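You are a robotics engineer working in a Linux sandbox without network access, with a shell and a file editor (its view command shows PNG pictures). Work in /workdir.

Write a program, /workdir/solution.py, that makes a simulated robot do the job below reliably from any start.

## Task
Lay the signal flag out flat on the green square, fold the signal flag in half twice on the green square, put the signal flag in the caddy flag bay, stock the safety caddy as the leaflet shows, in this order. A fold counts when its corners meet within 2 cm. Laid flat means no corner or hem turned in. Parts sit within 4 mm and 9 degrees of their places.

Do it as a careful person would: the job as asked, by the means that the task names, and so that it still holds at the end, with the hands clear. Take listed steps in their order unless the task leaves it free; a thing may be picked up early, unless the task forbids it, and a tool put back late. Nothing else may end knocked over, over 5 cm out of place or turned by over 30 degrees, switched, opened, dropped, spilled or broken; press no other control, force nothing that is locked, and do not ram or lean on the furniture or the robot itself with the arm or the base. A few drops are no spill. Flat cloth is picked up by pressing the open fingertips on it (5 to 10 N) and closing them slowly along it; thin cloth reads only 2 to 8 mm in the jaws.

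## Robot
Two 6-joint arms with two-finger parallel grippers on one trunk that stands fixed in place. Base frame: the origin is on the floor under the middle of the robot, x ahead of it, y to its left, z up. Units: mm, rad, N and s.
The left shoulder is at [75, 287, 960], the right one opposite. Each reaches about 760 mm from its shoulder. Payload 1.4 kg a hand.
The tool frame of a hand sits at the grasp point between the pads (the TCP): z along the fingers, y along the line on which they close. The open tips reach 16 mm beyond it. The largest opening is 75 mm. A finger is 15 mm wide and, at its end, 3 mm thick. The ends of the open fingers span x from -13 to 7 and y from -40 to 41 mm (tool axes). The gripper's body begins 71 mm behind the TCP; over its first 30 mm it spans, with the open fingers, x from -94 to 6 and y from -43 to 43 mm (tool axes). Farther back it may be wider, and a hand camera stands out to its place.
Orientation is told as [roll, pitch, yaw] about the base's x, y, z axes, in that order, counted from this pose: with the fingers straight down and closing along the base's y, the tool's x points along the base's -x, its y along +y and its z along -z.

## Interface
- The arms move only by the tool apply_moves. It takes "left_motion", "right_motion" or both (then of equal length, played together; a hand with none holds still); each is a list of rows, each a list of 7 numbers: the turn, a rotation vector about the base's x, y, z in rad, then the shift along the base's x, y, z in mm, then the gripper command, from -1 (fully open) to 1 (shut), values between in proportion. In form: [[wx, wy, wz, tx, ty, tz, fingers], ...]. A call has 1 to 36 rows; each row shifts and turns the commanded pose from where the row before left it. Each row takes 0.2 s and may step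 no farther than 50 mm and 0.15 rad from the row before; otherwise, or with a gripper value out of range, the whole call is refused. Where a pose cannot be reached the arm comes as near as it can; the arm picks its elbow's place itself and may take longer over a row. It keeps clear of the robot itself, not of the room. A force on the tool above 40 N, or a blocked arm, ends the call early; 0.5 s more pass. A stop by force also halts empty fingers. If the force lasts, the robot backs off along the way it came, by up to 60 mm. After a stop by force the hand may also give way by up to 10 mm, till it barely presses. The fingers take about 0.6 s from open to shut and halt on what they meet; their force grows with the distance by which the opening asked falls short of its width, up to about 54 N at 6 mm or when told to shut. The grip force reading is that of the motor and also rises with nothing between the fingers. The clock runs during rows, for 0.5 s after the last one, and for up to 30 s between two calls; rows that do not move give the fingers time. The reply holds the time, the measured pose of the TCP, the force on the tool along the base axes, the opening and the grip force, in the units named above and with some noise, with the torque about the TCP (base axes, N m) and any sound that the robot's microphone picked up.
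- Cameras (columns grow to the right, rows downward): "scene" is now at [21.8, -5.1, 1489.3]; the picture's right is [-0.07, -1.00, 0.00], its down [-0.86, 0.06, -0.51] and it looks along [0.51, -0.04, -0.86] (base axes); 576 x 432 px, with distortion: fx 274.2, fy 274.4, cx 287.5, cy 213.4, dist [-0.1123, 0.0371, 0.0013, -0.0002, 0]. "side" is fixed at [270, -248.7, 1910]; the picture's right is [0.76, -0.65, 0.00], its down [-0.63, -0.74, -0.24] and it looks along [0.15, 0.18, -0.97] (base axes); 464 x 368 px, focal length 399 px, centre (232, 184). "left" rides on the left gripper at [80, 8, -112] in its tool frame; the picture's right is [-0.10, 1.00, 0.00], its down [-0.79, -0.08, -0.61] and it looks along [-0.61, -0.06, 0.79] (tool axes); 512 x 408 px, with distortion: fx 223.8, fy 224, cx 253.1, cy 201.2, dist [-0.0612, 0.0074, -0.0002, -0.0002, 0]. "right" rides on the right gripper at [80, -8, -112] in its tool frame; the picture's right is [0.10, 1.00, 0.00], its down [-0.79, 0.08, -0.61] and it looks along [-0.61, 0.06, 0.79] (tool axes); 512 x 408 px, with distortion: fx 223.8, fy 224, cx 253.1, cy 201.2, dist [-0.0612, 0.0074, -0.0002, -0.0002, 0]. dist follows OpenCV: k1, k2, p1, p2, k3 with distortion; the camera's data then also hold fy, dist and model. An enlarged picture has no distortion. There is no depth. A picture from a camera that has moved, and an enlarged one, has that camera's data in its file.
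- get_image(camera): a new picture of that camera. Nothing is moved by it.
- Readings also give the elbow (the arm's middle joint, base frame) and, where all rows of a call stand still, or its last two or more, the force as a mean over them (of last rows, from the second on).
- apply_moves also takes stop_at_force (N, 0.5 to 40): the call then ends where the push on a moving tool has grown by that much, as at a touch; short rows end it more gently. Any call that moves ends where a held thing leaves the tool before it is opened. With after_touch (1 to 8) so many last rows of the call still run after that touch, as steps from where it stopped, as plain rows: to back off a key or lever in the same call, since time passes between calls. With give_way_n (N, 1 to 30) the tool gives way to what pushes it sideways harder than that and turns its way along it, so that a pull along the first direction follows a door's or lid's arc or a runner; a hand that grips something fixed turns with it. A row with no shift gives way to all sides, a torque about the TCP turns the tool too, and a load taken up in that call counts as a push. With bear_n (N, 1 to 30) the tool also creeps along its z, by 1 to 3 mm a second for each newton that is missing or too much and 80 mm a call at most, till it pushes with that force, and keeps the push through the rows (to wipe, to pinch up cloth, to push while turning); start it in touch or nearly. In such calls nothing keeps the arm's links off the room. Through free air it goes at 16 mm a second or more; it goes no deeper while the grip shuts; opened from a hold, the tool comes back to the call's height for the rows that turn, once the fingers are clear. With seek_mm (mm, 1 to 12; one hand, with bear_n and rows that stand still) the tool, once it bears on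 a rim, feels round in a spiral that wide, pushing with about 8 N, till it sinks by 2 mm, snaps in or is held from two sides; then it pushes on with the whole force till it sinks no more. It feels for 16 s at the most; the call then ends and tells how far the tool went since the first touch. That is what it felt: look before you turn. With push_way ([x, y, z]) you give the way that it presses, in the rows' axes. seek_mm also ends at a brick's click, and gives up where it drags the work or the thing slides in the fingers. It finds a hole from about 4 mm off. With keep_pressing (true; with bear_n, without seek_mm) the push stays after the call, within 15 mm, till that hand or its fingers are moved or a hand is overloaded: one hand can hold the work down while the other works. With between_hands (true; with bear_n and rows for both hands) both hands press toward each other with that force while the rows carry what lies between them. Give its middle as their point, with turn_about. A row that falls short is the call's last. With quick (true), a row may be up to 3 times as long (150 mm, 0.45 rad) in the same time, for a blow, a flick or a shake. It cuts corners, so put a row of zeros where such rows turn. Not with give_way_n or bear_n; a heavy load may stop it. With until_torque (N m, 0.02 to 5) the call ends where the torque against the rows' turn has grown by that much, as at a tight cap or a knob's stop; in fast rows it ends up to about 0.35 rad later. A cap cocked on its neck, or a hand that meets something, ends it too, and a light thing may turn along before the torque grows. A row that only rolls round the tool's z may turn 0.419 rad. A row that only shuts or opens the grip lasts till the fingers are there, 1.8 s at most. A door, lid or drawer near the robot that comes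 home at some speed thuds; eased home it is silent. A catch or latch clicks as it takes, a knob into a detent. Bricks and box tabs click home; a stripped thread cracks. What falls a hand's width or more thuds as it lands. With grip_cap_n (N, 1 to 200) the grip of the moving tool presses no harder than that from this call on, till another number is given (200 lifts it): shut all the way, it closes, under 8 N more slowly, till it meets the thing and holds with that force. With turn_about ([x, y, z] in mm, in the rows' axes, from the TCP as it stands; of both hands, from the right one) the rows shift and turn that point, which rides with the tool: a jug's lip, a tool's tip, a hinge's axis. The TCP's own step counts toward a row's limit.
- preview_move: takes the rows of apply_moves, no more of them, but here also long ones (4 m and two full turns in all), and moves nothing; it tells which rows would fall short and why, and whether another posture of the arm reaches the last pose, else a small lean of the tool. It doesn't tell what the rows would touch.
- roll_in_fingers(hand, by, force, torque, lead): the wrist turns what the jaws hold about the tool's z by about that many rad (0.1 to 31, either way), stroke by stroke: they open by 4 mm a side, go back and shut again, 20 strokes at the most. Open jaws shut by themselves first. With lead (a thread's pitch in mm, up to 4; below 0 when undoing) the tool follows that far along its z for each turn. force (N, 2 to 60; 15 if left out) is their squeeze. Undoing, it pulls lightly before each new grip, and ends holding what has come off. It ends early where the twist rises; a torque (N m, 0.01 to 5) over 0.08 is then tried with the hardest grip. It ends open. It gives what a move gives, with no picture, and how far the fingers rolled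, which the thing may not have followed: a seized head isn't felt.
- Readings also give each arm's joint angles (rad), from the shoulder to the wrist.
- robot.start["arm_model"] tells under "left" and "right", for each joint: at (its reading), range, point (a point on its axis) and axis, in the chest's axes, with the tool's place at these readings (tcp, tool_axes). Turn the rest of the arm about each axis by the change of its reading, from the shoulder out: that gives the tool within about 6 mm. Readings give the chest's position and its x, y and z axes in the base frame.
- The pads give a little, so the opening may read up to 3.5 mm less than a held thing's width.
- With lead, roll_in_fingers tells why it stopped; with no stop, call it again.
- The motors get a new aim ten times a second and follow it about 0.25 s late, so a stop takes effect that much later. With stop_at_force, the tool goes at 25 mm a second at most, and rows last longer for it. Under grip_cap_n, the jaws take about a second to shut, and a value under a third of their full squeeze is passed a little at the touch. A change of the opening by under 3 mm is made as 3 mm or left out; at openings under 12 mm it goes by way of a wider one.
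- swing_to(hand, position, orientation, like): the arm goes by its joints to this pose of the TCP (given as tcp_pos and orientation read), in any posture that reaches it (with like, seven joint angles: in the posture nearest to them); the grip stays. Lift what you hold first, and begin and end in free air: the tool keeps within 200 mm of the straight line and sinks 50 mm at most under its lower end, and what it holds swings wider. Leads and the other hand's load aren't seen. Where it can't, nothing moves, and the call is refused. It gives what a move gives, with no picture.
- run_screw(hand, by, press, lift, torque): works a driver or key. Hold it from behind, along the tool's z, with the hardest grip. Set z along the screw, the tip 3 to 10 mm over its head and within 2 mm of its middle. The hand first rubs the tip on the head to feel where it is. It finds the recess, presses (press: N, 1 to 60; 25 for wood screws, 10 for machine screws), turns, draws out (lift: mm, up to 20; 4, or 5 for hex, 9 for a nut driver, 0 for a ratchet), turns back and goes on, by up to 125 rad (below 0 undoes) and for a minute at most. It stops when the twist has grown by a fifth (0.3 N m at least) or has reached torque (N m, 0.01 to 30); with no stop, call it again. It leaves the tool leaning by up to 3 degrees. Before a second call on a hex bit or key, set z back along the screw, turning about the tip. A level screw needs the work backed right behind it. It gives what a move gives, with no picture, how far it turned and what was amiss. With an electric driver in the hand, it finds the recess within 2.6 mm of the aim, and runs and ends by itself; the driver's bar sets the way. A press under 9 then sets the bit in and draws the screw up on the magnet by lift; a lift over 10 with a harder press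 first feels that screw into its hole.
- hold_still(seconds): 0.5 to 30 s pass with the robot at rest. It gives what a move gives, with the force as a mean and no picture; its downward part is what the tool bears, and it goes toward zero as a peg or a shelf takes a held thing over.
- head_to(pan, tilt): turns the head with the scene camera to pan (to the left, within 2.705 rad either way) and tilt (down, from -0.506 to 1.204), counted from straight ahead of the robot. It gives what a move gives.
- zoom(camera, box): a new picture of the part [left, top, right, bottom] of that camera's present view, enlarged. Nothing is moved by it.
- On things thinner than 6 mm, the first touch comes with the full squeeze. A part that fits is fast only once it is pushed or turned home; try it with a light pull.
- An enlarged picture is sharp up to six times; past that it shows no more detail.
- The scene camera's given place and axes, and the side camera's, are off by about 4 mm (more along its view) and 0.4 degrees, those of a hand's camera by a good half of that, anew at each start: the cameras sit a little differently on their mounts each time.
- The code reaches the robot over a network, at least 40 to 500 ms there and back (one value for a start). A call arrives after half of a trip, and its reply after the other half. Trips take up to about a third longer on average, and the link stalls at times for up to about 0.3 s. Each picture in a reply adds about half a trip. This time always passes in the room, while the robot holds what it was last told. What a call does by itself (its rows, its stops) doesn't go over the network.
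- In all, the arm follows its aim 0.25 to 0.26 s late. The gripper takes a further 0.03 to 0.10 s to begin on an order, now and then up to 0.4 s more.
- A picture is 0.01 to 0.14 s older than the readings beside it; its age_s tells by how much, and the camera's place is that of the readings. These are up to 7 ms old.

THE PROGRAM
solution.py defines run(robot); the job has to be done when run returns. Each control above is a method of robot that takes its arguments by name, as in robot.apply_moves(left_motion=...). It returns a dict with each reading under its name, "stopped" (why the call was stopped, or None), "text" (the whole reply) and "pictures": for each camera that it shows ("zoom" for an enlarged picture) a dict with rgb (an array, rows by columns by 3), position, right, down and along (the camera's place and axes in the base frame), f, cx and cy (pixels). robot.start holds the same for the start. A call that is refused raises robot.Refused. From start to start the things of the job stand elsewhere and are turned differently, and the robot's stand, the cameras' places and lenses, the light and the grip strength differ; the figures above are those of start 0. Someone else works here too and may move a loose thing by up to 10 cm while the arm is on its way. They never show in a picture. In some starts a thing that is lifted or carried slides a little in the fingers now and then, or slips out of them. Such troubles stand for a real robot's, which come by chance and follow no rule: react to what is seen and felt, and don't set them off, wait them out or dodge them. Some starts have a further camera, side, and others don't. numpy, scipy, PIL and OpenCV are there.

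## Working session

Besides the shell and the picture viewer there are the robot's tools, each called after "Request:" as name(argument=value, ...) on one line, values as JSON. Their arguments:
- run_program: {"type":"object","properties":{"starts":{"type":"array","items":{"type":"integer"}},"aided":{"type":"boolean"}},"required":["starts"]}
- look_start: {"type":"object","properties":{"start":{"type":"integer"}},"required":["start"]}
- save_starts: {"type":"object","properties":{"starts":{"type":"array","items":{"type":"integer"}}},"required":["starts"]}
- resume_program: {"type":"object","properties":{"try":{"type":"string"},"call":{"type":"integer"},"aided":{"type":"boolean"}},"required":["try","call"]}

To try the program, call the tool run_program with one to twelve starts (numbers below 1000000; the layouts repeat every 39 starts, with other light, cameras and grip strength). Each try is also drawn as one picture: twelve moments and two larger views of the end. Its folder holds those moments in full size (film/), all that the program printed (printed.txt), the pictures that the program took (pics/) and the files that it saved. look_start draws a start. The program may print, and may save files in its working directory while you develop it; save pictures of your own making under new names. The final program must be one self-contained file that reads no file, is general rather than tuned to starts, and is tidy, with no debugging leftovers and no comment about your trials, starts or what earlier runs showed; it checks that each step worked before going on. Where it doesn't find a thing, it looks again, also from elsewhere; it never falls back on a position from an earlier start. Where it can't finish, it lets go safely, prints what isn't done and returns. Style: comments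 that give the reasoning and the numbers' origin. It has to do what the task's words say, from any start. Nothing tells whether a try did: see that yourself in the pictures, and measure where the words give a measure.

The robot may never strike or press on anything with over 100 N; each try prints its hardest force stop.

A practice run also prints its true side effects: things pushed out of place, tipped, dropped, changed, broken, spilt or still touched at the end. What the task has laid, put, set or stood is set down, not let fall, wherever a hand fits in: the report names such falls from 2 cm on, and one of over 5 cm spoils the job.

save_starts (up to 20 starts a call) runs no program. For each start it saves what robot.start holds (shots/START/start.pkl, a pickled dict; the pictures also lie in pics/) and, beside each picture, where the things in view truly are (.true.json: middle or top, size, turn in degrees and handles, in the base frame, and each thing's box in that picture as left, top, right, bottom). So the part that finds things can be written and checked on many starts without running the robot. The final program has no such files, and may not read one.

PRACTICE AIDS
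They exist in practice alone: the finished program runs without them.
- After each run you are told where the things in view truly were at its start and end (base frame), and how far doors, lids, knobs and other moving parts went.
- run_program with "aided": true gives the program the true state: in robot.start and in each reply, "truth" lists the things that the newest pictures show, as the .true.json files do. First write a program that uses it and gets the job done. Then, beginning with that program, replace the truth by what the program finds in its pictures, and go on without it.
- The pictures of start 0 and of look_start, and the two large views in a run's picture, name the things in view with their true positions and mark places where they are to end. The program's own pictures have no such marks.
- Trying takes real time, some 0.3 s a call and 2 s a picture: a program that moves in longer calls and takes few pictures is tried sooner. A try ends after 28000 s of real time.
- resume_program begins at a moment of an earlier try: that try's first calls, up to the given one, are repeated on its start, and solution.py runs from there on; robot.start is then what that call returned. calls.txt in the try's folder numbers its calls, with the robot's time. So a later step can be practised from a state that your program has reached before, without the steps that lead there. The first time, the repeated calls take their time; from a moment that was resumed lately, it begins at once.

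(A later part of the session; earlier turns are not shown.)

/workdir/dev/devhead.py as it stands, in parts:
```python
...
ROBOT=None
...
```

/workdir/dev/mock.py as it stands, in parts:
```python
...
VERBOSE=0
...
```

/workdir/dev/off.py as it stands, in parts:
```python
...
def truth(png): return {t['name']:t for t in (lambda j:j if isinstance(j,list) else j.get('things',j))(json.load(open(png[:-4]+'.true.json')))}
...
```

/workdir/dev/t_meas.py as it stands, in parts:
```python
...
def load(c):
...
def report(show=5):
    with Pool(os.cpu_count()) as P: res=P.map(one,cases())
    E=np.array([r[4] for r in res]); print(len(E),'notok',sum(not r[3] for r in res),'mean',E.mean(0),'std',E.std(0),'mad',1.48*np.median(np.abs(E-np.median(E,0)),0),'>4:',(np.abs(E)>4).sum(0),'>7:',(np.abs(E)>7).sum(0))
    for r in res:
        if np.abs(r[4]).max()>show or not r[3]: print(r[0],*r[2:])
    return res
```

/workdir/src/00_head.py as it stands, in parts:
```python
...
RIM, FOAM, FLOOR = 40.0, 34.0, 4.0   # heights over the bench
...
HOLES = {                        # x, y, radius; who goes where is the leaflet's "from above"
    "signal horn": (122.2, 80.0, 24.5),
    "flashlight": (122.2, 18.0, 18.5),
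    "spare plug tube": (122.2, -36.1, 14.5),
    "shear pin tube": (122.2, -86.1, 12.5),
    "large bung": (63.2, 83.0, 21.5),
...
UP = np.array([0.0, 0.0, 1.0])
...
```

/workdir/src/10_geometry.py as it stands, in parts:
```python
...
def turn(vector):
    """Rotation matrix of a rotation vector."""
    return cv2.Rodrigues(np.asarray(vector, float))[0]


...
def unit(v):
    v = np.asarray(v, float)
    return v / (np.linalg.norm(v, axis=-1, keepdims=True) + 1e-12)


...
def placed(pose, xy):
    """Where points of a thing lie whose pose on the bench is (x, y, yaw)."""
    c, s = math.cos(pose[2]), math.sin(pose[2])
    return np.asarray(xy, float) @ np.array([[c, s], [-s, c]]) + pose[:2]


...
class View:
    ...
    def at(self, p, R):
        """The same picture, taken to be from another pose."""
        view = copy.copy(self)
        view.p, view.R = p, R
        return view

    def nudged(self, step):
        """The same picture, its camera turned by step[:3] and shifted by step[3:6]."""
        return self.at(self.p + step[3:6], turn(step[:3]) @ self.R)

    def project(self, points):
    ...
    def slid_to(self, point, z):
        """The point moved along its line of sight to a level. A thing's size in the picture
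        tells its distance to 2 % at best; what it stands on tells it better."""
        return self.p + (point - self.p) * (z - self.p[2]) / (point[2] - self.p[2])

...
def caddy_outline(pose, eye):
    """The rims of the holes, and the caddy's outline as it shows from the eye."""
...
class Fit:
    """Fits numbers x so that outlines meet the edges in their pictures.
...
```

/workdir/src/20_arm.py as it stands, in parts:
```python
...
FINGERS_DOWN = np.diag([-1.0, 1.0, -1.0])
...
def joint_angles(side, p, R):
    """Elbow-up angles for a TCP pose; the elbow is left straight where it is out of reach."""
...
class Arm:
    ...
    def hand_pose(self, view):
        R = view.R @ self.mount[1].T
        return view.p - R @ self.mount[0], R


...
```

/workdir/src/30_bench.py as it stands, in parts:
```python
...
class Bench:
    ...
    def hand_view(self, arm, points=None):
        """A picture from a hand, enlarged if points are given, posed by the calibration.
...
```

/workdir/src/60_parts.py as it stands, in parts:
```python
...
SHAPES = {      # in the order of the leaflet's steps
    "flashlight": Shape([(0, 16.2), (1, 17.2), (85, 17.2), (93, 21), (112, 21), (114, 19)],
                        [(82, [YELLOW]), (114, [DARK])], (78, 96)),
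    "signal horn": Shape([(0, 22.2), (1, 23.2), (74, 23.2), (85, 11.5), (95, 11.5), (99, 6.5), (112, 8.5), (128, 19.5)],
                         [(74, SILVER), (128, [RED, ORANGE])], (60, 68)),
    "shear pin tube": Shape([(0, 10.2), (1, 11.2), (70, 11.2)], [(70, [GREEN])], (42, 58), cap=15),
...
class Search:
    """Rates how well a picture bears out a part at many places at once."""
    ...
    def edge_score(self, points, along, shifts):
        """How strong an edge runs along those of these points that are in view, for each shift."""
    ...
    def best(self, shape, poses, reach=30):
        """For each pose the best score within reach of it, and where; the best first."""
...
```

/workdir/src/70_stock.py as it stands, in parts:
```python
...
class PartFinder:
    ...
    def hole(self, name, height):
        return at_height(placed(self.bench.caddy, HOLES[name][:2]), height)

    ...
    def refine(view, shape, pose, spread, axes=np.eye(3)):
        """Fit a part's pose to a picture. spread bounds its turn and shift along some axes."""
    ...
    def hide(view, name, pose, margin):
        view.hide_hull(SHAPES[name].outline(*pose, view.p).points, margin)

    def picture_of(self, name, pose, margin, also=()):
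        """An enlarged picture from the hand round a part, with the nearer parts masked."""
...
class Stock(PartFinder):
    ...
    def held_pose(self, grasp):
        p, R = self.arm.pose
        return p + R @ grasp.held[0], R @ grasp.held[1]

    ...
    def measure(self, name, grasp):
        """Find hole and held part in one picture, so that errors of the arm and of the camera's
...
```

```bash
cd /workdir; cat > /tmp/a.py <<'E'
exec(open('/workdir/dev/t_meas.py').read())
P=dict(pen=float(sys.argv[1]),cam=float(sys.argv[2]),tw=float(sys.argv[3]))
def ALT(self,name,grasp):
        arm, shape, bench = self.arm, SHAPES[name], self.bench
        (foot, axis), hole = self.held_pose(grasp), self.hole(name, FOAM)
        view = self.picture_of(name, (foot, axis), 14, also=[hole])
        p, R = arm.hand_pose(view)
        side = R[:, 1]
        own = np.c_[np.cross(side, axis), side, axis]
        grid = np.stack(np.meshgrid(np.arange(-7, 7.1), np.arange(-3, 3.1), np.r_[np.arange(-4,4.1,1), np.arange(-36, -4.0, 1.5)]), -1).reshape(-1, 3)
        search = Search(view, bench.caddy, foot, 1.5)
        outline = shape.outline(foot, axis, view.p, spacing=2.0)
        rims = np.abs(outline.along @ axis) < 0.1
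        low = (outline.points - foot) @ axis < 3
        sc = [search.edge_score(outline.points[k], outline.along[k], grid @ own.T) for k in (rims & low, rims & ~low, ~rims)]
        scores = sum(sc)/3 - P['pen'] * np.minimum((grid[:, 2] / 5) ** 2, 1) - 0.001 * grid[:, 0] ** 2
        k = scores.argmax(); best = grid[k]; NOTE.append((best.tolist(), np.round([x[k] for x in sc], 2).tolist()))
        slide = best[2] * (best[2] < -5)
        near = foot + own @ best
        level = foot[2] + (slide if slide else 0.5*best[2])
        foot, axis = self.refine(view, shape, (near, axis), [0.015, 0.02, 0.001, 2, 3, 3 if slide else 1.5], own)
        down = -unit(foot - view.p)[2]
        if down>.3: foot = view.slid_to(foot, level)
        for other, pose in {**self.poses, name: (foot, axis)}.items():
            self.hide(view, other, pose, 1.0)

        def caddy_at(x):
            yaw = bench.caddy[2] + x[2]
            return np.r_[hole[:2] + x[:2] - placed(np.array([0, 0, yaw]), HOLES[name][:2]), yaw]
        def posed(x):
            T=turn([x[4],x[5],0]); return view.at(hole+T@(view.p-hole)+x[3]*UP,T@view.R)
        fit = Fit(lambda x: [(posed(x), caddy_outline(caddy_at(x), view.p))],
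                  np.zeros(6), [5, 5, 0.015, P['cam'], P['tw'], P['tw']], reaches=(18, 12, 8, 5, 3, 2))
        NOTE.append((fit.agreeing, np.round(fit.x*[1,1,57,1,57,57],1).tolist()))
        if fit.agreeing <= max(8, 0.5 * fit.found.sum()):
            return False
        x=fit.x; T=turn([x[4],x[5],0]); foot=hole+T@(foot-hole)+x[3]*UP; axis=T@axis
        grasp.held = R.T @ (foot - p), R.T @ axis
        bench.caddy = bench.caddy + np.r_[x[:2],0]
        return True
report(4.5)
E
for a in "0.06 1.5 0.001" "0.06 5 0.015"; do echo $a; OMP_NUM_THREADS=1 python3 /tmp/a.py $a; done
```

```text
0.06 1.5 0.001
154 notok 0 mean [ 0.73  0.22 -2.62] std [2.1  0.73 7.48] mad [1.3  0.56 1.16] >4: [10  1 15] >7: [ 2  0 12]
131_start11/s241_p_spare_plug_tube 0 True [ -2.53  -0.39 -30.98] 1 2 11 [([-1.0, -2.0, -31.5], [0.8, 0.35, 0.8]), (55, [-2.1, -3.4, -0.3, -0.4, -0.0, 0.0])]
131_start2/s131_p_spare_plug_tube 0 True [  0.53   0.97 -35.44] 1 3 9 [([0.0, 1.0, -33.0], [0.83, 0.32, 0.78]), (54, [-0.5, -2.0, -0.1, -1.1, -0.0, -0.0])]
131_start3/s133_p_spare_plug_tube 0 True [ -5.68   4.37 -15.14] 1 2 8 [([-4.0, 3.0, -13.5], [0.81, 0.47, 0.43]), (54, [1.5, -0.0, -0.1, -1.8, 0.0, -0.0])]
131_start4/s133_p_spare_plug_tube 0 True [ -1.68   0.06 -32.68] 0 2 10 [([-1.0, 1.0, -33.0], [0.88, 0.28, 0.81]), (57, [-0.5, -0.5, 0.2, 0.2, 0.0, -0.0])]
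131_start5/s375_p_patch_tub 0 True [ 4.93  0.17 -1.77] 1 1 46 [([0.0, 0.0, 3.0], [0.9, 0.77, 0.82]), (43, [0.2, 1.8, 0.5, -1.2, -0.0, -0.0])]
131_start7/s103_p_shear_pin_tube 0 True [ 4.51 -0.16 -2.43] 0 1 40 [([2.0, 0.0, 4.0], [0.96, 0.67, 0.6]), (82, [-1.9, 3.8, 0.1, 0.3, -0.0, -0.0])]
131_start9/s073_p_signal_horn 0 True [ 4.76  1.02 -2.53] 1 2 47 [([1.0, 0.0, 2.0], [0.97, 0.64, 0.87]), (206, [-1.9, 0.4, -0.0, -0.1, 0.1, -0.0])]
131_start9/s151_p_spare_plug_tube 0 True [  2.15  -0.36 -32.45] 0 1 33 [([-2.0, 0.0, -30.0], [0.91, 0.13, 0.72]), (104, [-3.2, -0.8, 0.1, -0.8, -0.0, -0.0])]
133_start13/s129_p_spare_plug_tube 0 True [ -2.71  -0.8  -33.08] 1 3 10 [([-1.0, -1.0, -31.5], [0.72, 0.27, 0.79]), (51, [-1.2, -3.4, -0.1, 0.1, 0.0, -0.0])]
133_start14/s149_p_spare_plug_tube 0 True [ -4.3   -0.78 -23.19] 1 4 27 [([-4.0, 0.0, -22.5], [0.78, 0.25, 0.64]), (127, [-2.0, 2.9, 0.1, -0.9, -0.0, -0.0])]
133_start15/s090_p_signal_horn 1 True [ -1.17  -0.9  -11.34] 3 1 2 [([-3.0, -1.0, 2.0], [0.89, 0.36, 0.66]), (79, [-1.7, -1.9, -0.2, -0.2, -0.0, -0.0])]
133_start15/s189_p_spare_plug_tube 0 True [  3.     0.72 -39.69] 1 4 9 [([4.0, -1.0, -36.0], [0.84, 0.29, 0.81]), (52, [1.8, 0.1, -0.1, -0.7, 0.0, -0.0])]
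133_start17/s112_p_signal_horn 1 True [ 4.38 -0.24 -5.2 ] 1 3 40 [([-5.0, 0.0, 4.0], [0.98, 0.42, 0.78]), (194, [-1.9, -2.0, 0.2, -3.1, 0.1, 0.1])]
133_start17/s310_p_patch_tub 0 True [ -3.89  -0.78 -29.57] 1 3 47 [([4.0, 0.0, -22.5], [0.92, 0.43, 0.67]), (24, [3.6, 5.3, 0.4, -2.4, -0.0, -0.0])]
133_start18/s091_p_signal_horn 1 True [ 5.36  0.78 -4.82] 11 8 45 [([-7.0, 0.0, 2.0], [0.82, 0.2, 0.78]), (138, [-0.3, 0.5, 0.2, -0.5, 0.1, 0.0])]
133_start19/s182_p_spare_plug_tube 0 True [ -2.32  -1.27 -22.49] 1 2 31 [([-3.0, -1.0, -19.5], [0.88, 0.34, 0.69]), (96, [-3.5, 3.9, 0.1, -0.8, -0.1, -0.1])]
133_start20/s076_p_signal_horn 0 True [ 9.51  0.65 -6.76] 1 2 47 [([-2.0, 0.0, 4.0], [0.95, 0.11, 0.67]), (100, [-2.9, 2.4, 0.1, 0.6, -0.0, -0.0])]
133_start20/s087_p_signal_horn 1 True [11.79  3.52 -9.48] 1 3 47 [([3.0, 2.0, -2.0], [0.85, 0.38, 0.43]), (131, [-0.4, 0.3, -0.2, -0.9, 0.0, -0.0])]
0.06 5 0.015
154 notok 0 mean [ 0.47  0.21 -2.55] std [2.1  0.72 7.21] mad [1.39 0.56 1.17] >4: [ 9  1 15] >7: [ 2  0 12]
131_start11/s241_p_spare_plug_tube 0 True [ -3.11  -0.75 -29.71] 1 1 11 [([-1.0, -2.0, -31.5], [0.8, 0.35, 0.8]), (56, [-2.1, -3.8, -0.4, 0.8, 0.1, -0.6])]
131_start2/s131_p_spare_plug_tube 0 True [ -0.4    0.22 -33.05] 1 3 9 [([0.0, 1.0, -33.0], [0.83, 0.32, 0.78]), (56, [-0.4, -2.6, -0.1, 1.3, 0.2, -1.2])]
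131_start3/s133_p_spare_plug_tube 0 True [ -5.72   4.1  -13.63] 1 2 8 [([-4.0, 3.0, -13.5], [0.81, 0.47, 0.43]), (56, [1.5, -0.6, -0.1, -0.3, 0.6, -0.2])]
131_start4/s133_p_spare_plug_tube 0 True [ -2.29  -0.91 -32.2 ] 0 1 10 [([-1.0, 1.0, -33.0], [0.88, 0.28, 0.81]), (59, [-0.4, -0.3, 0.0, 0.7, -0.2, -1.2])]
131_start5/s375_p_patch_tub 0 True [ 5.09  0.6  -1.91] 1 1 46 [([0.0, 0.0, 3.0], [0.9, 0.77, 0.82]), (41, [-0.0, 1.7, 0.4, -1.3, -0.3, -0.2])]
131_start9/s151_p_spare_plug_tube 0 True [  2.23   0.84 -32.54] 0 0 33 [([-2.0, 0.0, -30.0], [0.91, 0.13, 0.72]), (112, [-3.2, -1.8, 0.1, -0.7, 0.3, -1.0])]
133_start13/s129_p_spare_plug_tube 0 True [ -3.59  -1.95 -31.45] 1 2 10 [([-1.0, -1.0, -31.5], [0.72, 0.27, 0.79]), (53, [-1.0, -3.8, -0.4, 1.8, 0.2, -1.4])]
133_start14/s149_p_spare_plug_tube 0 True [ -4.33  -0.82 -23.11] 1 4 27 [([-4.0, 0.0, -22.5], [0.78, 0.25, 0.64]), (126, [-2.0, 3.0, 0.1, -0.8, -0.1, 0.0])]
133_start15/s090_p_signal_horn 1 True [ -1.43  -0.12 -10.96] 3 1 2 [([-3.0, -1.0, 2.0], [0.89, 0.36, 0.66]), (79, [-1.7, -1.8, -0.0, 0.2, 0.1, -0.4])]
133_start15/s189_p_spare_plug_tube 0 True [  1.61  -0.25 -37.27] 1 5 9 [([4.0, -1.0, -36.0], [0.84, 0.29, 0.81]), (50, [1.9, -0.4, -0.3, 1.8, -0.2, -1.8])]
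133_start17/s112_p_signal_horn 1 True [ 5.01 -0.05 -4.98] 1 2 40 [([-5.0, 0.0, 4.0], [0.98, 0.42, 0.78]), (186, [-1.6, -2.3, 0.1, -2.9, 0.4, 0.6])]
133_start17/s310_p_patch_tub 0 True [ -4.2    0.15 -28.78] 1 2 47 [([4.0, 0.0, -22.5], [0.92, 0.43, 0.67]), (27, [3.4, 5.1, 0.5, -1.5, -0.8, -1.1])]
133_start18/s091_p_signal_horn 1 True [ 5.38  0.48 -4.43] 11 8 45 [([-7.0, 0.0, 2.0], [0.82, 0.2, 0.78]), (131, [-0.0, 0.4, 0.0, -0.1, 0.3, 0.1])]
133_start19/s182_p_spare_plug_tube 0 True [ -2.41   0.41 -22.24] 1 1 31 [([-3.0, -1.0, -19.5], [0.88, 0.34, 0.69]), (106, [-3.3, 3.1, 0.3, -0.4, -0.1, -1.2])]
133_start20/s076_p_signal_horn 0 True [ 8.76  0.59 -6.81] 1 2 47 [([-2.0, 0.0, 4.0], [0.95, 0.11, 0.67]), (107, [-3.1, 2.4, 0.2, 0.6, -0.1, -0.6])]
133_start20/s087_p_signal_horn 1 True [11.32  3.35 -9.34] 1 4 47 [([3.0, 2.0, -2.0], [0.85, 0.38, 0.43]), (139, [-0.5, 0.3, -0.2, -0.8, 0.1, -0.4])]
```

```bash
cd /workdir; cat > /tmp/a.py <<'E'
exec(open('/workdir/dev/t_meas.py').read())
def ALT(self,name,grasp):
        arm, shape, bench = self.arm, SHAPES[name], self.bench
        (foot, axis), hole = self.held_pose(grasp), self.hole(name, FOAM)
        view = self.picture_of(name, (foot, axis), 14, also=[hole])
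        p, R = arm.hand_pose(view)
        side = R[:, 1]
        ahead, slides = np.cross(side, axis), np.arange(-18, 36.0)
        outline = shape.outline(foot, axis, view.p, spacing=1.0)
        arc = ((outline.points - foot) @ axis < 3) & (np.abs(outline.along @ axis) < 0.1)
        search = Search(view, bench.caddy, foot, 1.0)
        scores = np.array([search.edge_score(outline.points[arc], outline.along[arc], aside * side - np.outer(slides, axis))
                           for aside in np.arange(-3, 3.1)])
        best = scores.max(0); sl=None; d=0
        if best.max() > 0.35:
            first = np.argmax((best > 0.7 * best.max()) & (best >= np.r_[best[1:], 0])); sl=slides[first]
            ray=unit(foot-view.p); down=-ray[2]
            slide = slides[first] * (slides[first]*math.sqrt(1-down**2) > 6)
            near = foot + (scores[:, first].argmax() - 3) * side - slides[first] * axis
            near = view.slid_to(near, foot[2] - slide)
            foot, axis = self.refine(view, shape, (near, axis), [0.015, 0.02, 0.001, 2, 6, 6], np.c_[ahead, side, axis])
            lev = view.slid_to(foot, near[2]); d=(foot-lev)@unit(foot-view.p); foot=lev
            grasp.held = R.T @ (foot - p), R.T @ axis
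        NOTE.extend([sl,round(d,1),round(-unit(foot-view.p)[2],2)])
        for other, pose in {**self.poses, name: (foot, axis)}.items():
            self.hide(view, other, pose, 1.0)

        def caddy_at(x):
            yaw = bench.caddy[2] + x[2]
            return np.r_[hole[:2] + x[:2] - placed(np.array([0, 0, yaw]), HOLES[name][:2]), yaw]
        fit = Fit(lambda x: [(view.nudged([0, 0, 0, 0, 0, -x[3]]), caddy_outline(caddy_at(x), view.p))],
                  np.zeros(4), [4, 4, 0.015, 1.5], reaches=(18, 12, 8, 5, 3, 2))
        if fit.agreeing <= max(8, 0.5 * fit.found.sum()):
            return False
        bench.caddy = bench.caddy + (view.slid_to(hole + fit.x[[0, 1, 3]], hole[2]) - hole)
        return True
res=report(4.5)
D=np.array([[r[8][1],r[8][2],r[4][0]*math.sqrt(1-r[8][2]**2)-r[4][2]*r[8][2]] for r in res])
for n in SHAPES:
    k=np.array([r[1]==n for r in res]); print(n,k.sum(),'scale-level median',np.median(D[k,0]),'scale err',np.median(D[k,0]+D[k,2]).round(1),(D[k,0]+D[k,2]).std().round(1),'level err',D[k,2].mean().round(1),D[k,2].std().round(1))
for lo,hi in ((0,.45),(.45,.6),(.6,.75),(.75,1)):
    k=(D[:,1]>lo)&(D[:,1]<=hi); print(lo,hi,k.sum(),[(w,round((D[k,2]+w*D[k,0]).mean(),1),round((D[k,2]+w*D[k,0]).std(),1)) for w in (0,.25,.5,.75,1)])
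E
OMP_NUM_THREADS=1 python3 /tmp/a.py
```

```text
154 notok 0 mean [ 0.77  0.24 -0.66] std [2.51 0.72 2.14] mad [1.85 0.53 1.52] >4: [13  0 11] >7: [4 0 3]
131_start11/s089_p_flashlight 0 True [-5.87 -0.3   4.4 ] 2 2 47 [np.float64(2.0), np.float64(2.3), np.float64(0.58)]
131_start5/s375_p_patch_tub 0 True [ 6.37  0.36 -2.1 ] 1 3 46 [np.float64(-4.0), np.float64(-7.4), np.float64(0.49)]
131_start6/s111_p_signal_horn 1 True [-5.24 -0.44  5.88] 2 2 32 [np.float64(-3.0), np.float64(4.2), np.float64(0.68)]
131_start7/s103_p_shear_pin_tube 0 True [ 8.6   0.19 -4.7 ] 0 1 40 [np.float64(-6.0), np.float64(-6.9), np.float64(0.5)]
133_start15/s090_p_signal_horn 1 True [ -0.88  -0.89 -12.14] 3 1 2 [np.float64(7.0), np.float64(-9.7), np.float64(0.93)]
133_start17/s112_p_signal_horn 1 True [ 6.25 -0.05 -4.14] 1 3 40 [np.float64(1.0), np.float64(-3.1), np.float64(0.61)]
133_start17/s310_p_patch_tub 0 True [12.23 -0.18 -4.67] 1 2 47 [np.float64(-12.0), np.float64(-17.8), np.float64(0.44)]
133_start18/s091_p_signal_horn 1 True [ 3.24  1.41 -4.85] 11 3 45 [np.float64(3.0), np.float64(-4.4), np.float64(0.56)]
133_start18/s190_p_shear_pin_tube 0 True [ 4.61  0.93 -3.74] 1 2 27 [np.float64(-3.0), np.float64(-7.5), np.float64(0.67)]
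133_start20/s076_p_signal_horn 0 True [11.83  0.64 -9.38] 1 1 47 [np.float64(-3.0), np.float64(3.4), np.float64(0.51)]
133_start20/s087_p_signal_horn 1 True [ 8.18  3.18 -7.68] 1 5 47 [np.float64(0.0), np.float64(1.6), np.float64(0.5)]
flashlight 20 scale-level median -1.7000000000000002 scale err -1.0 2.1 level err 0.5 2.7
signal horn 25 scale-level median -1.8 scale err -1.7 5.3 level err 1.2 5.3
shear pin tube 20 scale-level median -1.3 scale err -0.1 1.9 level err 1.6 2.6
spare plug tube 18 scale-level median -3.9 scale err -3.8 2.6 level err 1.1 2.0
large bung 18 scale-level median -2.0 scale err 0.4 0.9 level err 1.1 2.5
medium bung 17 scale-level median -1.6 scale err -1.7 1.7 level err 1.0 1.9
small bung 19 scale-level median -3.0 scale err -2.4 1.1 level err 0.1 2.0
patch tub 17 scale-level median -1.5 scale err -0.9 1.2 level err 1.8 3.3
0 0.45 4 [(0, np.float64(2.6), np.float64(6.1)), (0.25, np.float64(1.4), np.float64(4.2)), (0.5, np.float64(0.2), np.float64(2.3)), (0.75, np.float64(-1.0), np.float64(0.5)), (1, np.float64(-2.2), np.float64(1.5))]
0.45 0.6 29 [(0, np.float64(1.2), np.float64(5.0)), (0.25, np.float64(1.0), np.float64(4.7)), (0.5, np.float64(0.7), np.float64(4.6)), (0.75, np.float64(0.4), np.float64(4.6)), (1, np.float64(0.2), np.float64(4.7))]
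0.6 0.75 71 [(0, np.float64(0.9), np.float64(2.5)), (0.25, np.float64(0.3), np.float64(2.2)), (0.5, np.float64(-0.3), np.float64(2.0)), (0.75, np.float64(-0.8), np.float64(2.0)), (1, np.float64(-1.4), np.float64(2.2))]
0.75 1 50 [(0, np.float64(1.1), np.float64(2.0)), (0.25, np.float64(0.5), np.float64(1.7)), (0.5, np.float64(-0.1), np.float64(1.7)), (0.75, np.float64(-0.6), np.float64(1.8)), (1, np.float64(-1.2), np.float64(2.1))]
```

```bash
cd /workdir; cat > /tmp/a.py <<'E'
exec(open('/workdir/dev/t_meas.py').read())
ims=[]
for d,n in (('133_start20',76),('133_start20',87),('133_start18',77)):
    c=('/workdir/runs/'+d,'/workdir/runs/%s/s%03d_p_signal_horn.png'%(d,n),0)
    s,g,name,true,tl,R=load(c); f0=s.held_pose(g); VERBOSE=1; s.measure(name,g); f1=s.held_pose(g); v=s.bench.hand_view()[0]
    ft=s.hole(name,FOAM)+true-[0,0,64]; print(f0[0]-ft,f1[0]-ft,ROBOT.truth.keys() if 0 else '',v.p-ft)
    im=cv2.resize(v.rgb[:,:,::-1],None,fx=2,fy=2)
    for pose,col in ((f1,(0,255,0)),((ft,UP),(255,0,255))):
        for u in v.project(SHAPES[name].outline(*pose,v.p,2.).points): cv2.circle(im,tuple(int(x) for x in 2*u+.5),1,col,-1)
    for u in v.project(caddy_outline(s.bench.caddy,v.p).points): cv2.circle(im,tuple(int(x) for x in 2*u+.5),1,(255,255,0),-1)
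    ims.append(im[:,250:800])
cv2.imwrite('/workdir/v/m.png',np.hstack(ims))
E
python3 /tmp/a.py
```

```text
held 112248984221100000000000101332211111122488732
slide -3.0 0
refine 67 285 [-0.5  -0.98  0.  ] [ 1.25 -0.07 -1.68] [0.4  0.09 0.07]
hole 98 111 [-2.86  2.44  0.   -0.68] foot [ 2.01 -4.31 31.31] [-0.19  0.98] 
[ 7.58 -1.15 -9.37] [12.04 -2.38 -9.37]  [-133.27   15.29   76.81]
held 111112468853211100111111111123322111222368842
slide 0.0 1
refine 75 285 [ 1.74 -4.73 -0.  ] [ 0.    1.37 -0.98] [0.45 0.1  0.08]
hole 131 146 [-0.43  0.29 -0.    0.95] foot [ 2.33  7.6  32.61] [-5.37 -1.05] 
[ 9.54 -0.66 -7.44] [14.34  2.78 -7.44]  [-135.57   17.     78.78]
held 111123899521111000012332111111124888422211110
slide -2.0 -3
refine 137 285 [ 0.49 -1.72  0.  ] [-6.78 -0.24  3.5 ] [0.18 0.06 0.06]
hole 174 188 [-0.07  0.55  0.    1.33] foot [-2.82 -3.73 27.99] [-0.75  0.18] 
[ 0.8   3.3  -2.68] [ 3.82 -0.29 -2.68]  [-131.92   42.84   88.04]
```

View /workdir/v/m.png

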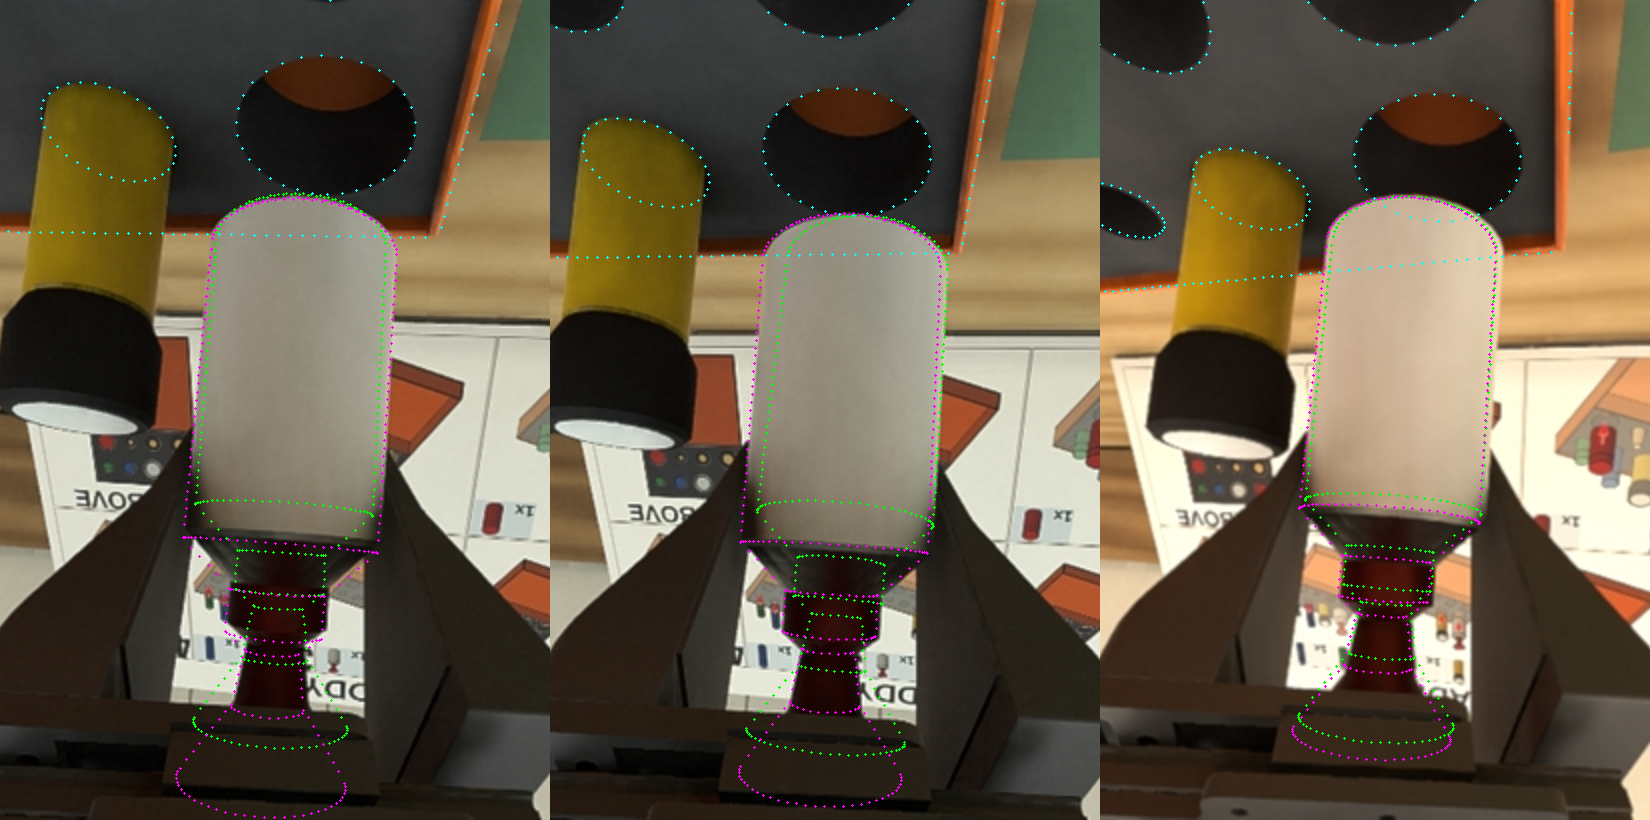

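```bash
cd /workdir; python3 - <<'E'
s=open('/tmp/a.py').read()
E
cat > /tmp/a.py <<'E'
exec(open('/workdir/dev/t_meas.py').read())
def ALT(self,name,grasp):
        arm, shape, bench = self.arm, SHAPES[name], self.bench
        (foot, axis), hole = self.held_pose(grasp), self.hole(name, FOAM)
        view = self.picture_of(name, (foot, axis), 14, also=[hole])
        p, R = arm.hand_pose(view)
        side = R[:, 1]
        ahead, slides = np.cross(side, axis), np.arange(-18, 36.0)
        outline = shape.outline(foot, axis, view.p, spacing=1.0)
        arc = ((outline.points - foot) @ axis < 3) & (np.abs(outline.along @ axis) < 0.1)
        search = Search(view, bench.caddy, foot, 1.0)
        scores = np.array([search.edge_score(outline.points[arc], outline.along[arc], aside * side - np.outer(slides, axis))
                           for aside in np.arange(-3, 3.1)])
        best = scores.max(0); sl=None; d=0; dd=0
        if best.max() > 0.35:
            first = np.argmax((best > 0.7 * best.max()) & (best >= np.r_[best[1:], 0])); sl=slides[first]
            ray=unit(foot-view.p); down=-ray[2]
            slide = slides[first] * (slides[first]*math.sqrt(1-down**2) > 6)
            near = view.slid_to(foot - slides[first] * axis, foot[2] - slide)
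            ray=unit(near-view.p); up=np.cross(side,ray)
            grid = np.stack(np.meshgrid(np.arange(-24, 13.0), np.arange(-3, 3.1,.5),[-1.5,0,1.5]), -1).reshape(-1, 3)
            outline = shape.outline(near, axis, view.p, spacing=2.0)
            sh=grid@np.array([ray,side,up])
            sc=search.edge_score(outline.points,outline.along,sh)-float(sys.argv[1])*grid[:,0]**2
            dd=grid[sc.argmax(),0]
            foot, axis = self.refine(view, shape, (near+sh[sc.argmax()], axis), [0.015, 0.02, 0.001, 2, 6, 6], np.c_[ahead, side, axis])
            lev = view.slid_to(foot, near[2]); d=(foot-lev)@unit(foot-view.p)
            foot=lev+unit(foot-view.p)*np.interp(d+1.8,[-40,-8,0,8,40],[-40,-5.5,0,5.5,40])
            grasp.held = R.T @ (foot - p), R.T @ axis
        NOTE.extend([float(sl or 0),float(round(d,1)),float(round(-unit(foot-view.p)[2],2)),float(dd)])
        for other, pose in {**self.poses, name: (foot, axis)}.items():
            self.hide(view, other, pose, 1.0)

        def caddy_at(x):
            yaw = bench.caddy[2] + x[2]
            return np.r_[hole[:2] + x[:2] - placed(np.array([0, 0, yaw]), HOLES[name][:2]), yaw]
        fit = Fit(lambda x: [(view.nudged([0, 0, 0, 0, 0, -x[3]]), caddy_outline(caddy_at(x), view.p))],
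                  np.zeros(4), [4, 4, 0.015, 2.5], reaches=(18, 12, 8, 5, 3, 2))
        if fit.agreeing <= max(8, 0.5 * fit.found.sum()):
            return False
        bench.caddy = bench.caddy + np.r_[fit.x[:2],0]
        grasp.held = R.T @ (foot - fit.x[3]*UP - p), R.T @ axis
        return True
res=report(4)
for n in SHAPES:
    k=np.array([r[4] for r in res if r[1]==n]); print(n,len(k),k.mean(0),k.std(0))
E
for a in 0.0001 0.0003; do OMP_NUM_THREADS=1 python3 /tmp/a.py $a; done
```

```text
154 notok 0 mean [ 1.15  0.25 -1.  ] std [1.62 0.72 1.45] mad [1.39 0.56 0.92] >4: [4 1 3] >7: [1 0 1]
131_start2/s131_p_spare_plug_tube 0 True [  7.73   4.01 -13.02] 1 2 9 [0.0, 13.4, 0.83, 11.0]
131_start7/s103_p_shear_pin_tube 0 True [ 4.18 -0.31 -1.93] 0 1 40 [-6.0, -9.3, 0.5, -7.0]
131_start9/s073_p_signal_horn 0 True [ 5.09  1.23 -2.94] 1 2 47 [-3.0, -4.7, 0.49, -4.0]
133_start15/s090_p_signal_horn 1 True [-2.93 -1.02 -6.76] 3 1 2 [7.0, -10.3, 0.93, -4.0]
133_start17/s112_p_signal_horn 1 True [ 5.73  0.31 -4.29] 1 2 40 [1.0, -9.2, 0.61, -8.0]
flashlight 20 [ 1.01  0.1  -0.65] [0.82 0.45 0.62]
signal horn 25 [ 1.4   0.13 -1.75] [2.32 0.88 1.54]
shear pin tube 20 [ 2.04  0.4  -1.25] [1.1  0.45 0.58]
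spare plug tube 18 [ 1.01  0.07 -0.96] [2.78 1.38 3.25]
large bung 18 [ 1.23  0.45 -0.83] [1.08 0.52 0.82]
medium bung 17 [ 1.49  0.48 -1.07] [0.68 0.41 0.77]
small bung 19 [-0.08  0.13 -0.59] [0.65 0.34 0.72]
patch tub 17 [ 1.02  0.3  -0.64] [0.68 0.56 0.48]
154 notok 0 mean [ 1.16  0.25 -1.  ] std [1.62 0.72 1.45] mad [1.39 0.54 0.89] >4: [4 1 3] >7: [1 0 1]
131_start2/s131_p_spare_plug_tube 0 True [  7.73   4.01 -13.02] 1 2 9 [0.0, 13.4, 0.83, 11.0]
131_start7/s103_p_shear_pin_tube 0 True [ 4.18 -0.31 -1.93] 0 1 40 [-6.0, -9.3, 0.5, -7.0]
131_start9/s073_p_signal_horn 0 True [ 5.09  1.23 -2.94] 1 2 47 [-3.0, -4.7, 0.49, -4.0]
133_start15/s090_p_signal_horn 1 True [-2.93 -1.02 -6.76] 3 1 2 [7.0, -10.3, 0.93, -4.0]
133_start17/s112_p_signal_horn 1 True [ 5.73  0.31 -4.29] 1 2 40 [1.0, -9.2, 0.61, -8.0]
flashlight 20 [ 0.94  0.08 -0.63] [0.81 0.42 0.6 ]
signal horn 25 [ 1.4   0.13 -1.75] [2.32 0.88 1.54]
shear pin tube 20 [ 2.06  0.39 -1.27] [1.15 0.45 0.54]
spare plug tube 18 [ 1.04  0.07 -0.97] [2.78 1.37 3.25]
large bung 18 [ 1.29  0.45 -0.82] [1.01 0.52 0.83]
medium bung 17 [ 1.49  0.48 -1.07] [0.68 0.41 0.77]
small bung 19 [-0.04  0.13 -0.61] [0.63 0.34 0.75]
patch tub 17 [ 1.02  0.3  -0.64] [0.68 0.56 0.48]
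```

```bash
cd /workdir; cat > /tmp/a.py <<'E'
exec(open('/workdir/dev/mock.py').read())
import re
for l in open('/workdir/runs/133_start17/trace.txt'):
    n=int(l.split()[0])
    if 283<=n<=286 or 300<=n<=307:
        a=[np.array(eval(x)) for x in re.findall(r'\[[-\d., ]+\]',l)]; R=Rotation.from_euler('xyz',a[1]).as_matrix()@FINGERS_DOWN
        print(n,a[0],joint_angles('right',a[0],R),a[2])
E
python3 /tmp/a.py; grep -h " sits " runs/13[0-3]_start*/log.txt | awk '{n=NF; z=$(n-2); t=$n; for(i=1;i<=NF;i++) if($i=="true") print $(i-2),$(i-1),z,t,$4}' | sort -n | head -24 | tr '\n' ';'; echo; grep -h " confirm " runs/13[0-3]_start*/log.txt | awk '{print $NF}' | sort -n | head -20 | tr '\n' ' '; grep -h "at grip" runs/13[0-3]_start*/log.txt | python3 -c "
import sys,re,numpy as np
a=np.array([np.array(re.findall(r'\[([^\]]*)\]',l)[0].split(),float) for l in sys.stdin]); n=np.linalg.norm(a,axis=1); print(len(n),np.sort(n)[-10:].round(1))"
```

```text
283 [ 699.6 -565.4  937. ] [-0.38  1.26 -1.28 -0.98 -0.04  0.  ] [-1.7 -0.5  0.8]
284 [ 700.1 -565.   878.2] [-0.38  1.29 -1.14 -1.09 -0.04 -0.  ] [-21.5   6.7  19.9]
285 [ 682.2 -558.   831.7] [-0.38  1.31 -1.06 -1.07 -0.04 -0.  ] [-26.1  10.8  -5.5]
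286 [ 681.8 -556.6  925.5] [-0.38  1.11 -0.97 -1.06 -0.04 -0.  ] [ 4.9 -1.1  0.2]
300 [ 696.3 -565.2  936.9] [-0.39  1.09 -0.92 -1.21  0.    0.02] [-6.   2.2 -0.6]
301 [ 695.9 -564.6  863.8] [-0.39  1.21 -0.92 -1.24 -0.    0.03] [-4.4  1.2  1.4]
302 [ 693.6 -563.9  853.9] [-0.39  1.22 -0.91 -1.24 -0.    0.02] [-2.3  0.2  0. ]
303 [ 699.3 -566.4  861. ] [-0.39  1.23 -0.93 -1.26  0.    0.03] [-5.3  2.3  1. ]
304 [ 690.8 -563.4  810.9] [-0.39  1.25 -0.8  -1.38 -0.    0.03] [ 5.6 -2.  -0.4]
305 [ 700.4 -567.6  826.2] [-0.39  1.27 -0.88 -1.35  0.    0.03] [-5.9  2.4  0.9]
306 [ 698.1 -566.9  822.5] [-0.39  1.27 -0.86 -1.36 -0.    0.02] [-5.5  2.3  0. ]
307 [ 694.7 -564.1  868.1] [-0.39  1.2  -0.91 -1.24 -0.    0.02] [ 5.4 -2.9 -0.6]
0.44 0.3 -18 68 patch;0.44 0.48 -2 4 signal;0.56 0.45 -30 0 shear;0.63 0.46 -30 0 shear;0.64 0.49 -30 0 patch;0.65 0.35 -30 0 signal;0.66 0.29 -30 0 flashlight;0.66 0.35 -30 0 flashlight;0.67 0.3 -30 0 flashlight;0.67 0.34 -30 0 flashlight;0.68 0.32 -30 0 flashlight;0.69 0.32 -30 0 flashlight;0.69 0.33 -30 0 flashlight;0.69 0.36 -30 0 flashlight;0.7 0.3 -30 0 flashlight;0.7 0.33 -30 0 flashlight;0.7 0.33 -30 0 flashlight;0.7 0.37 -30 0 flashlight;0.7 0.39 -30 0 flashlight;0.71 0.28 -30 0 flashlight;0.71 0.3 -30 0 flashlight;0.71 0.33 -30 0 flashlight;0.71 0.42 -30 0 shear;0.72 0.3 -30 0 flashlight;
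0 0 0 0 0 0 0 0 0 0.03 0.19 0.19 0.19 0.19 0.2 0.22 0.23 0.25 0.28 0.32 208 [ 2.2  2.9  2.9  3.   3.2  3.4  5.9  8.6 11.7 11.9]
```

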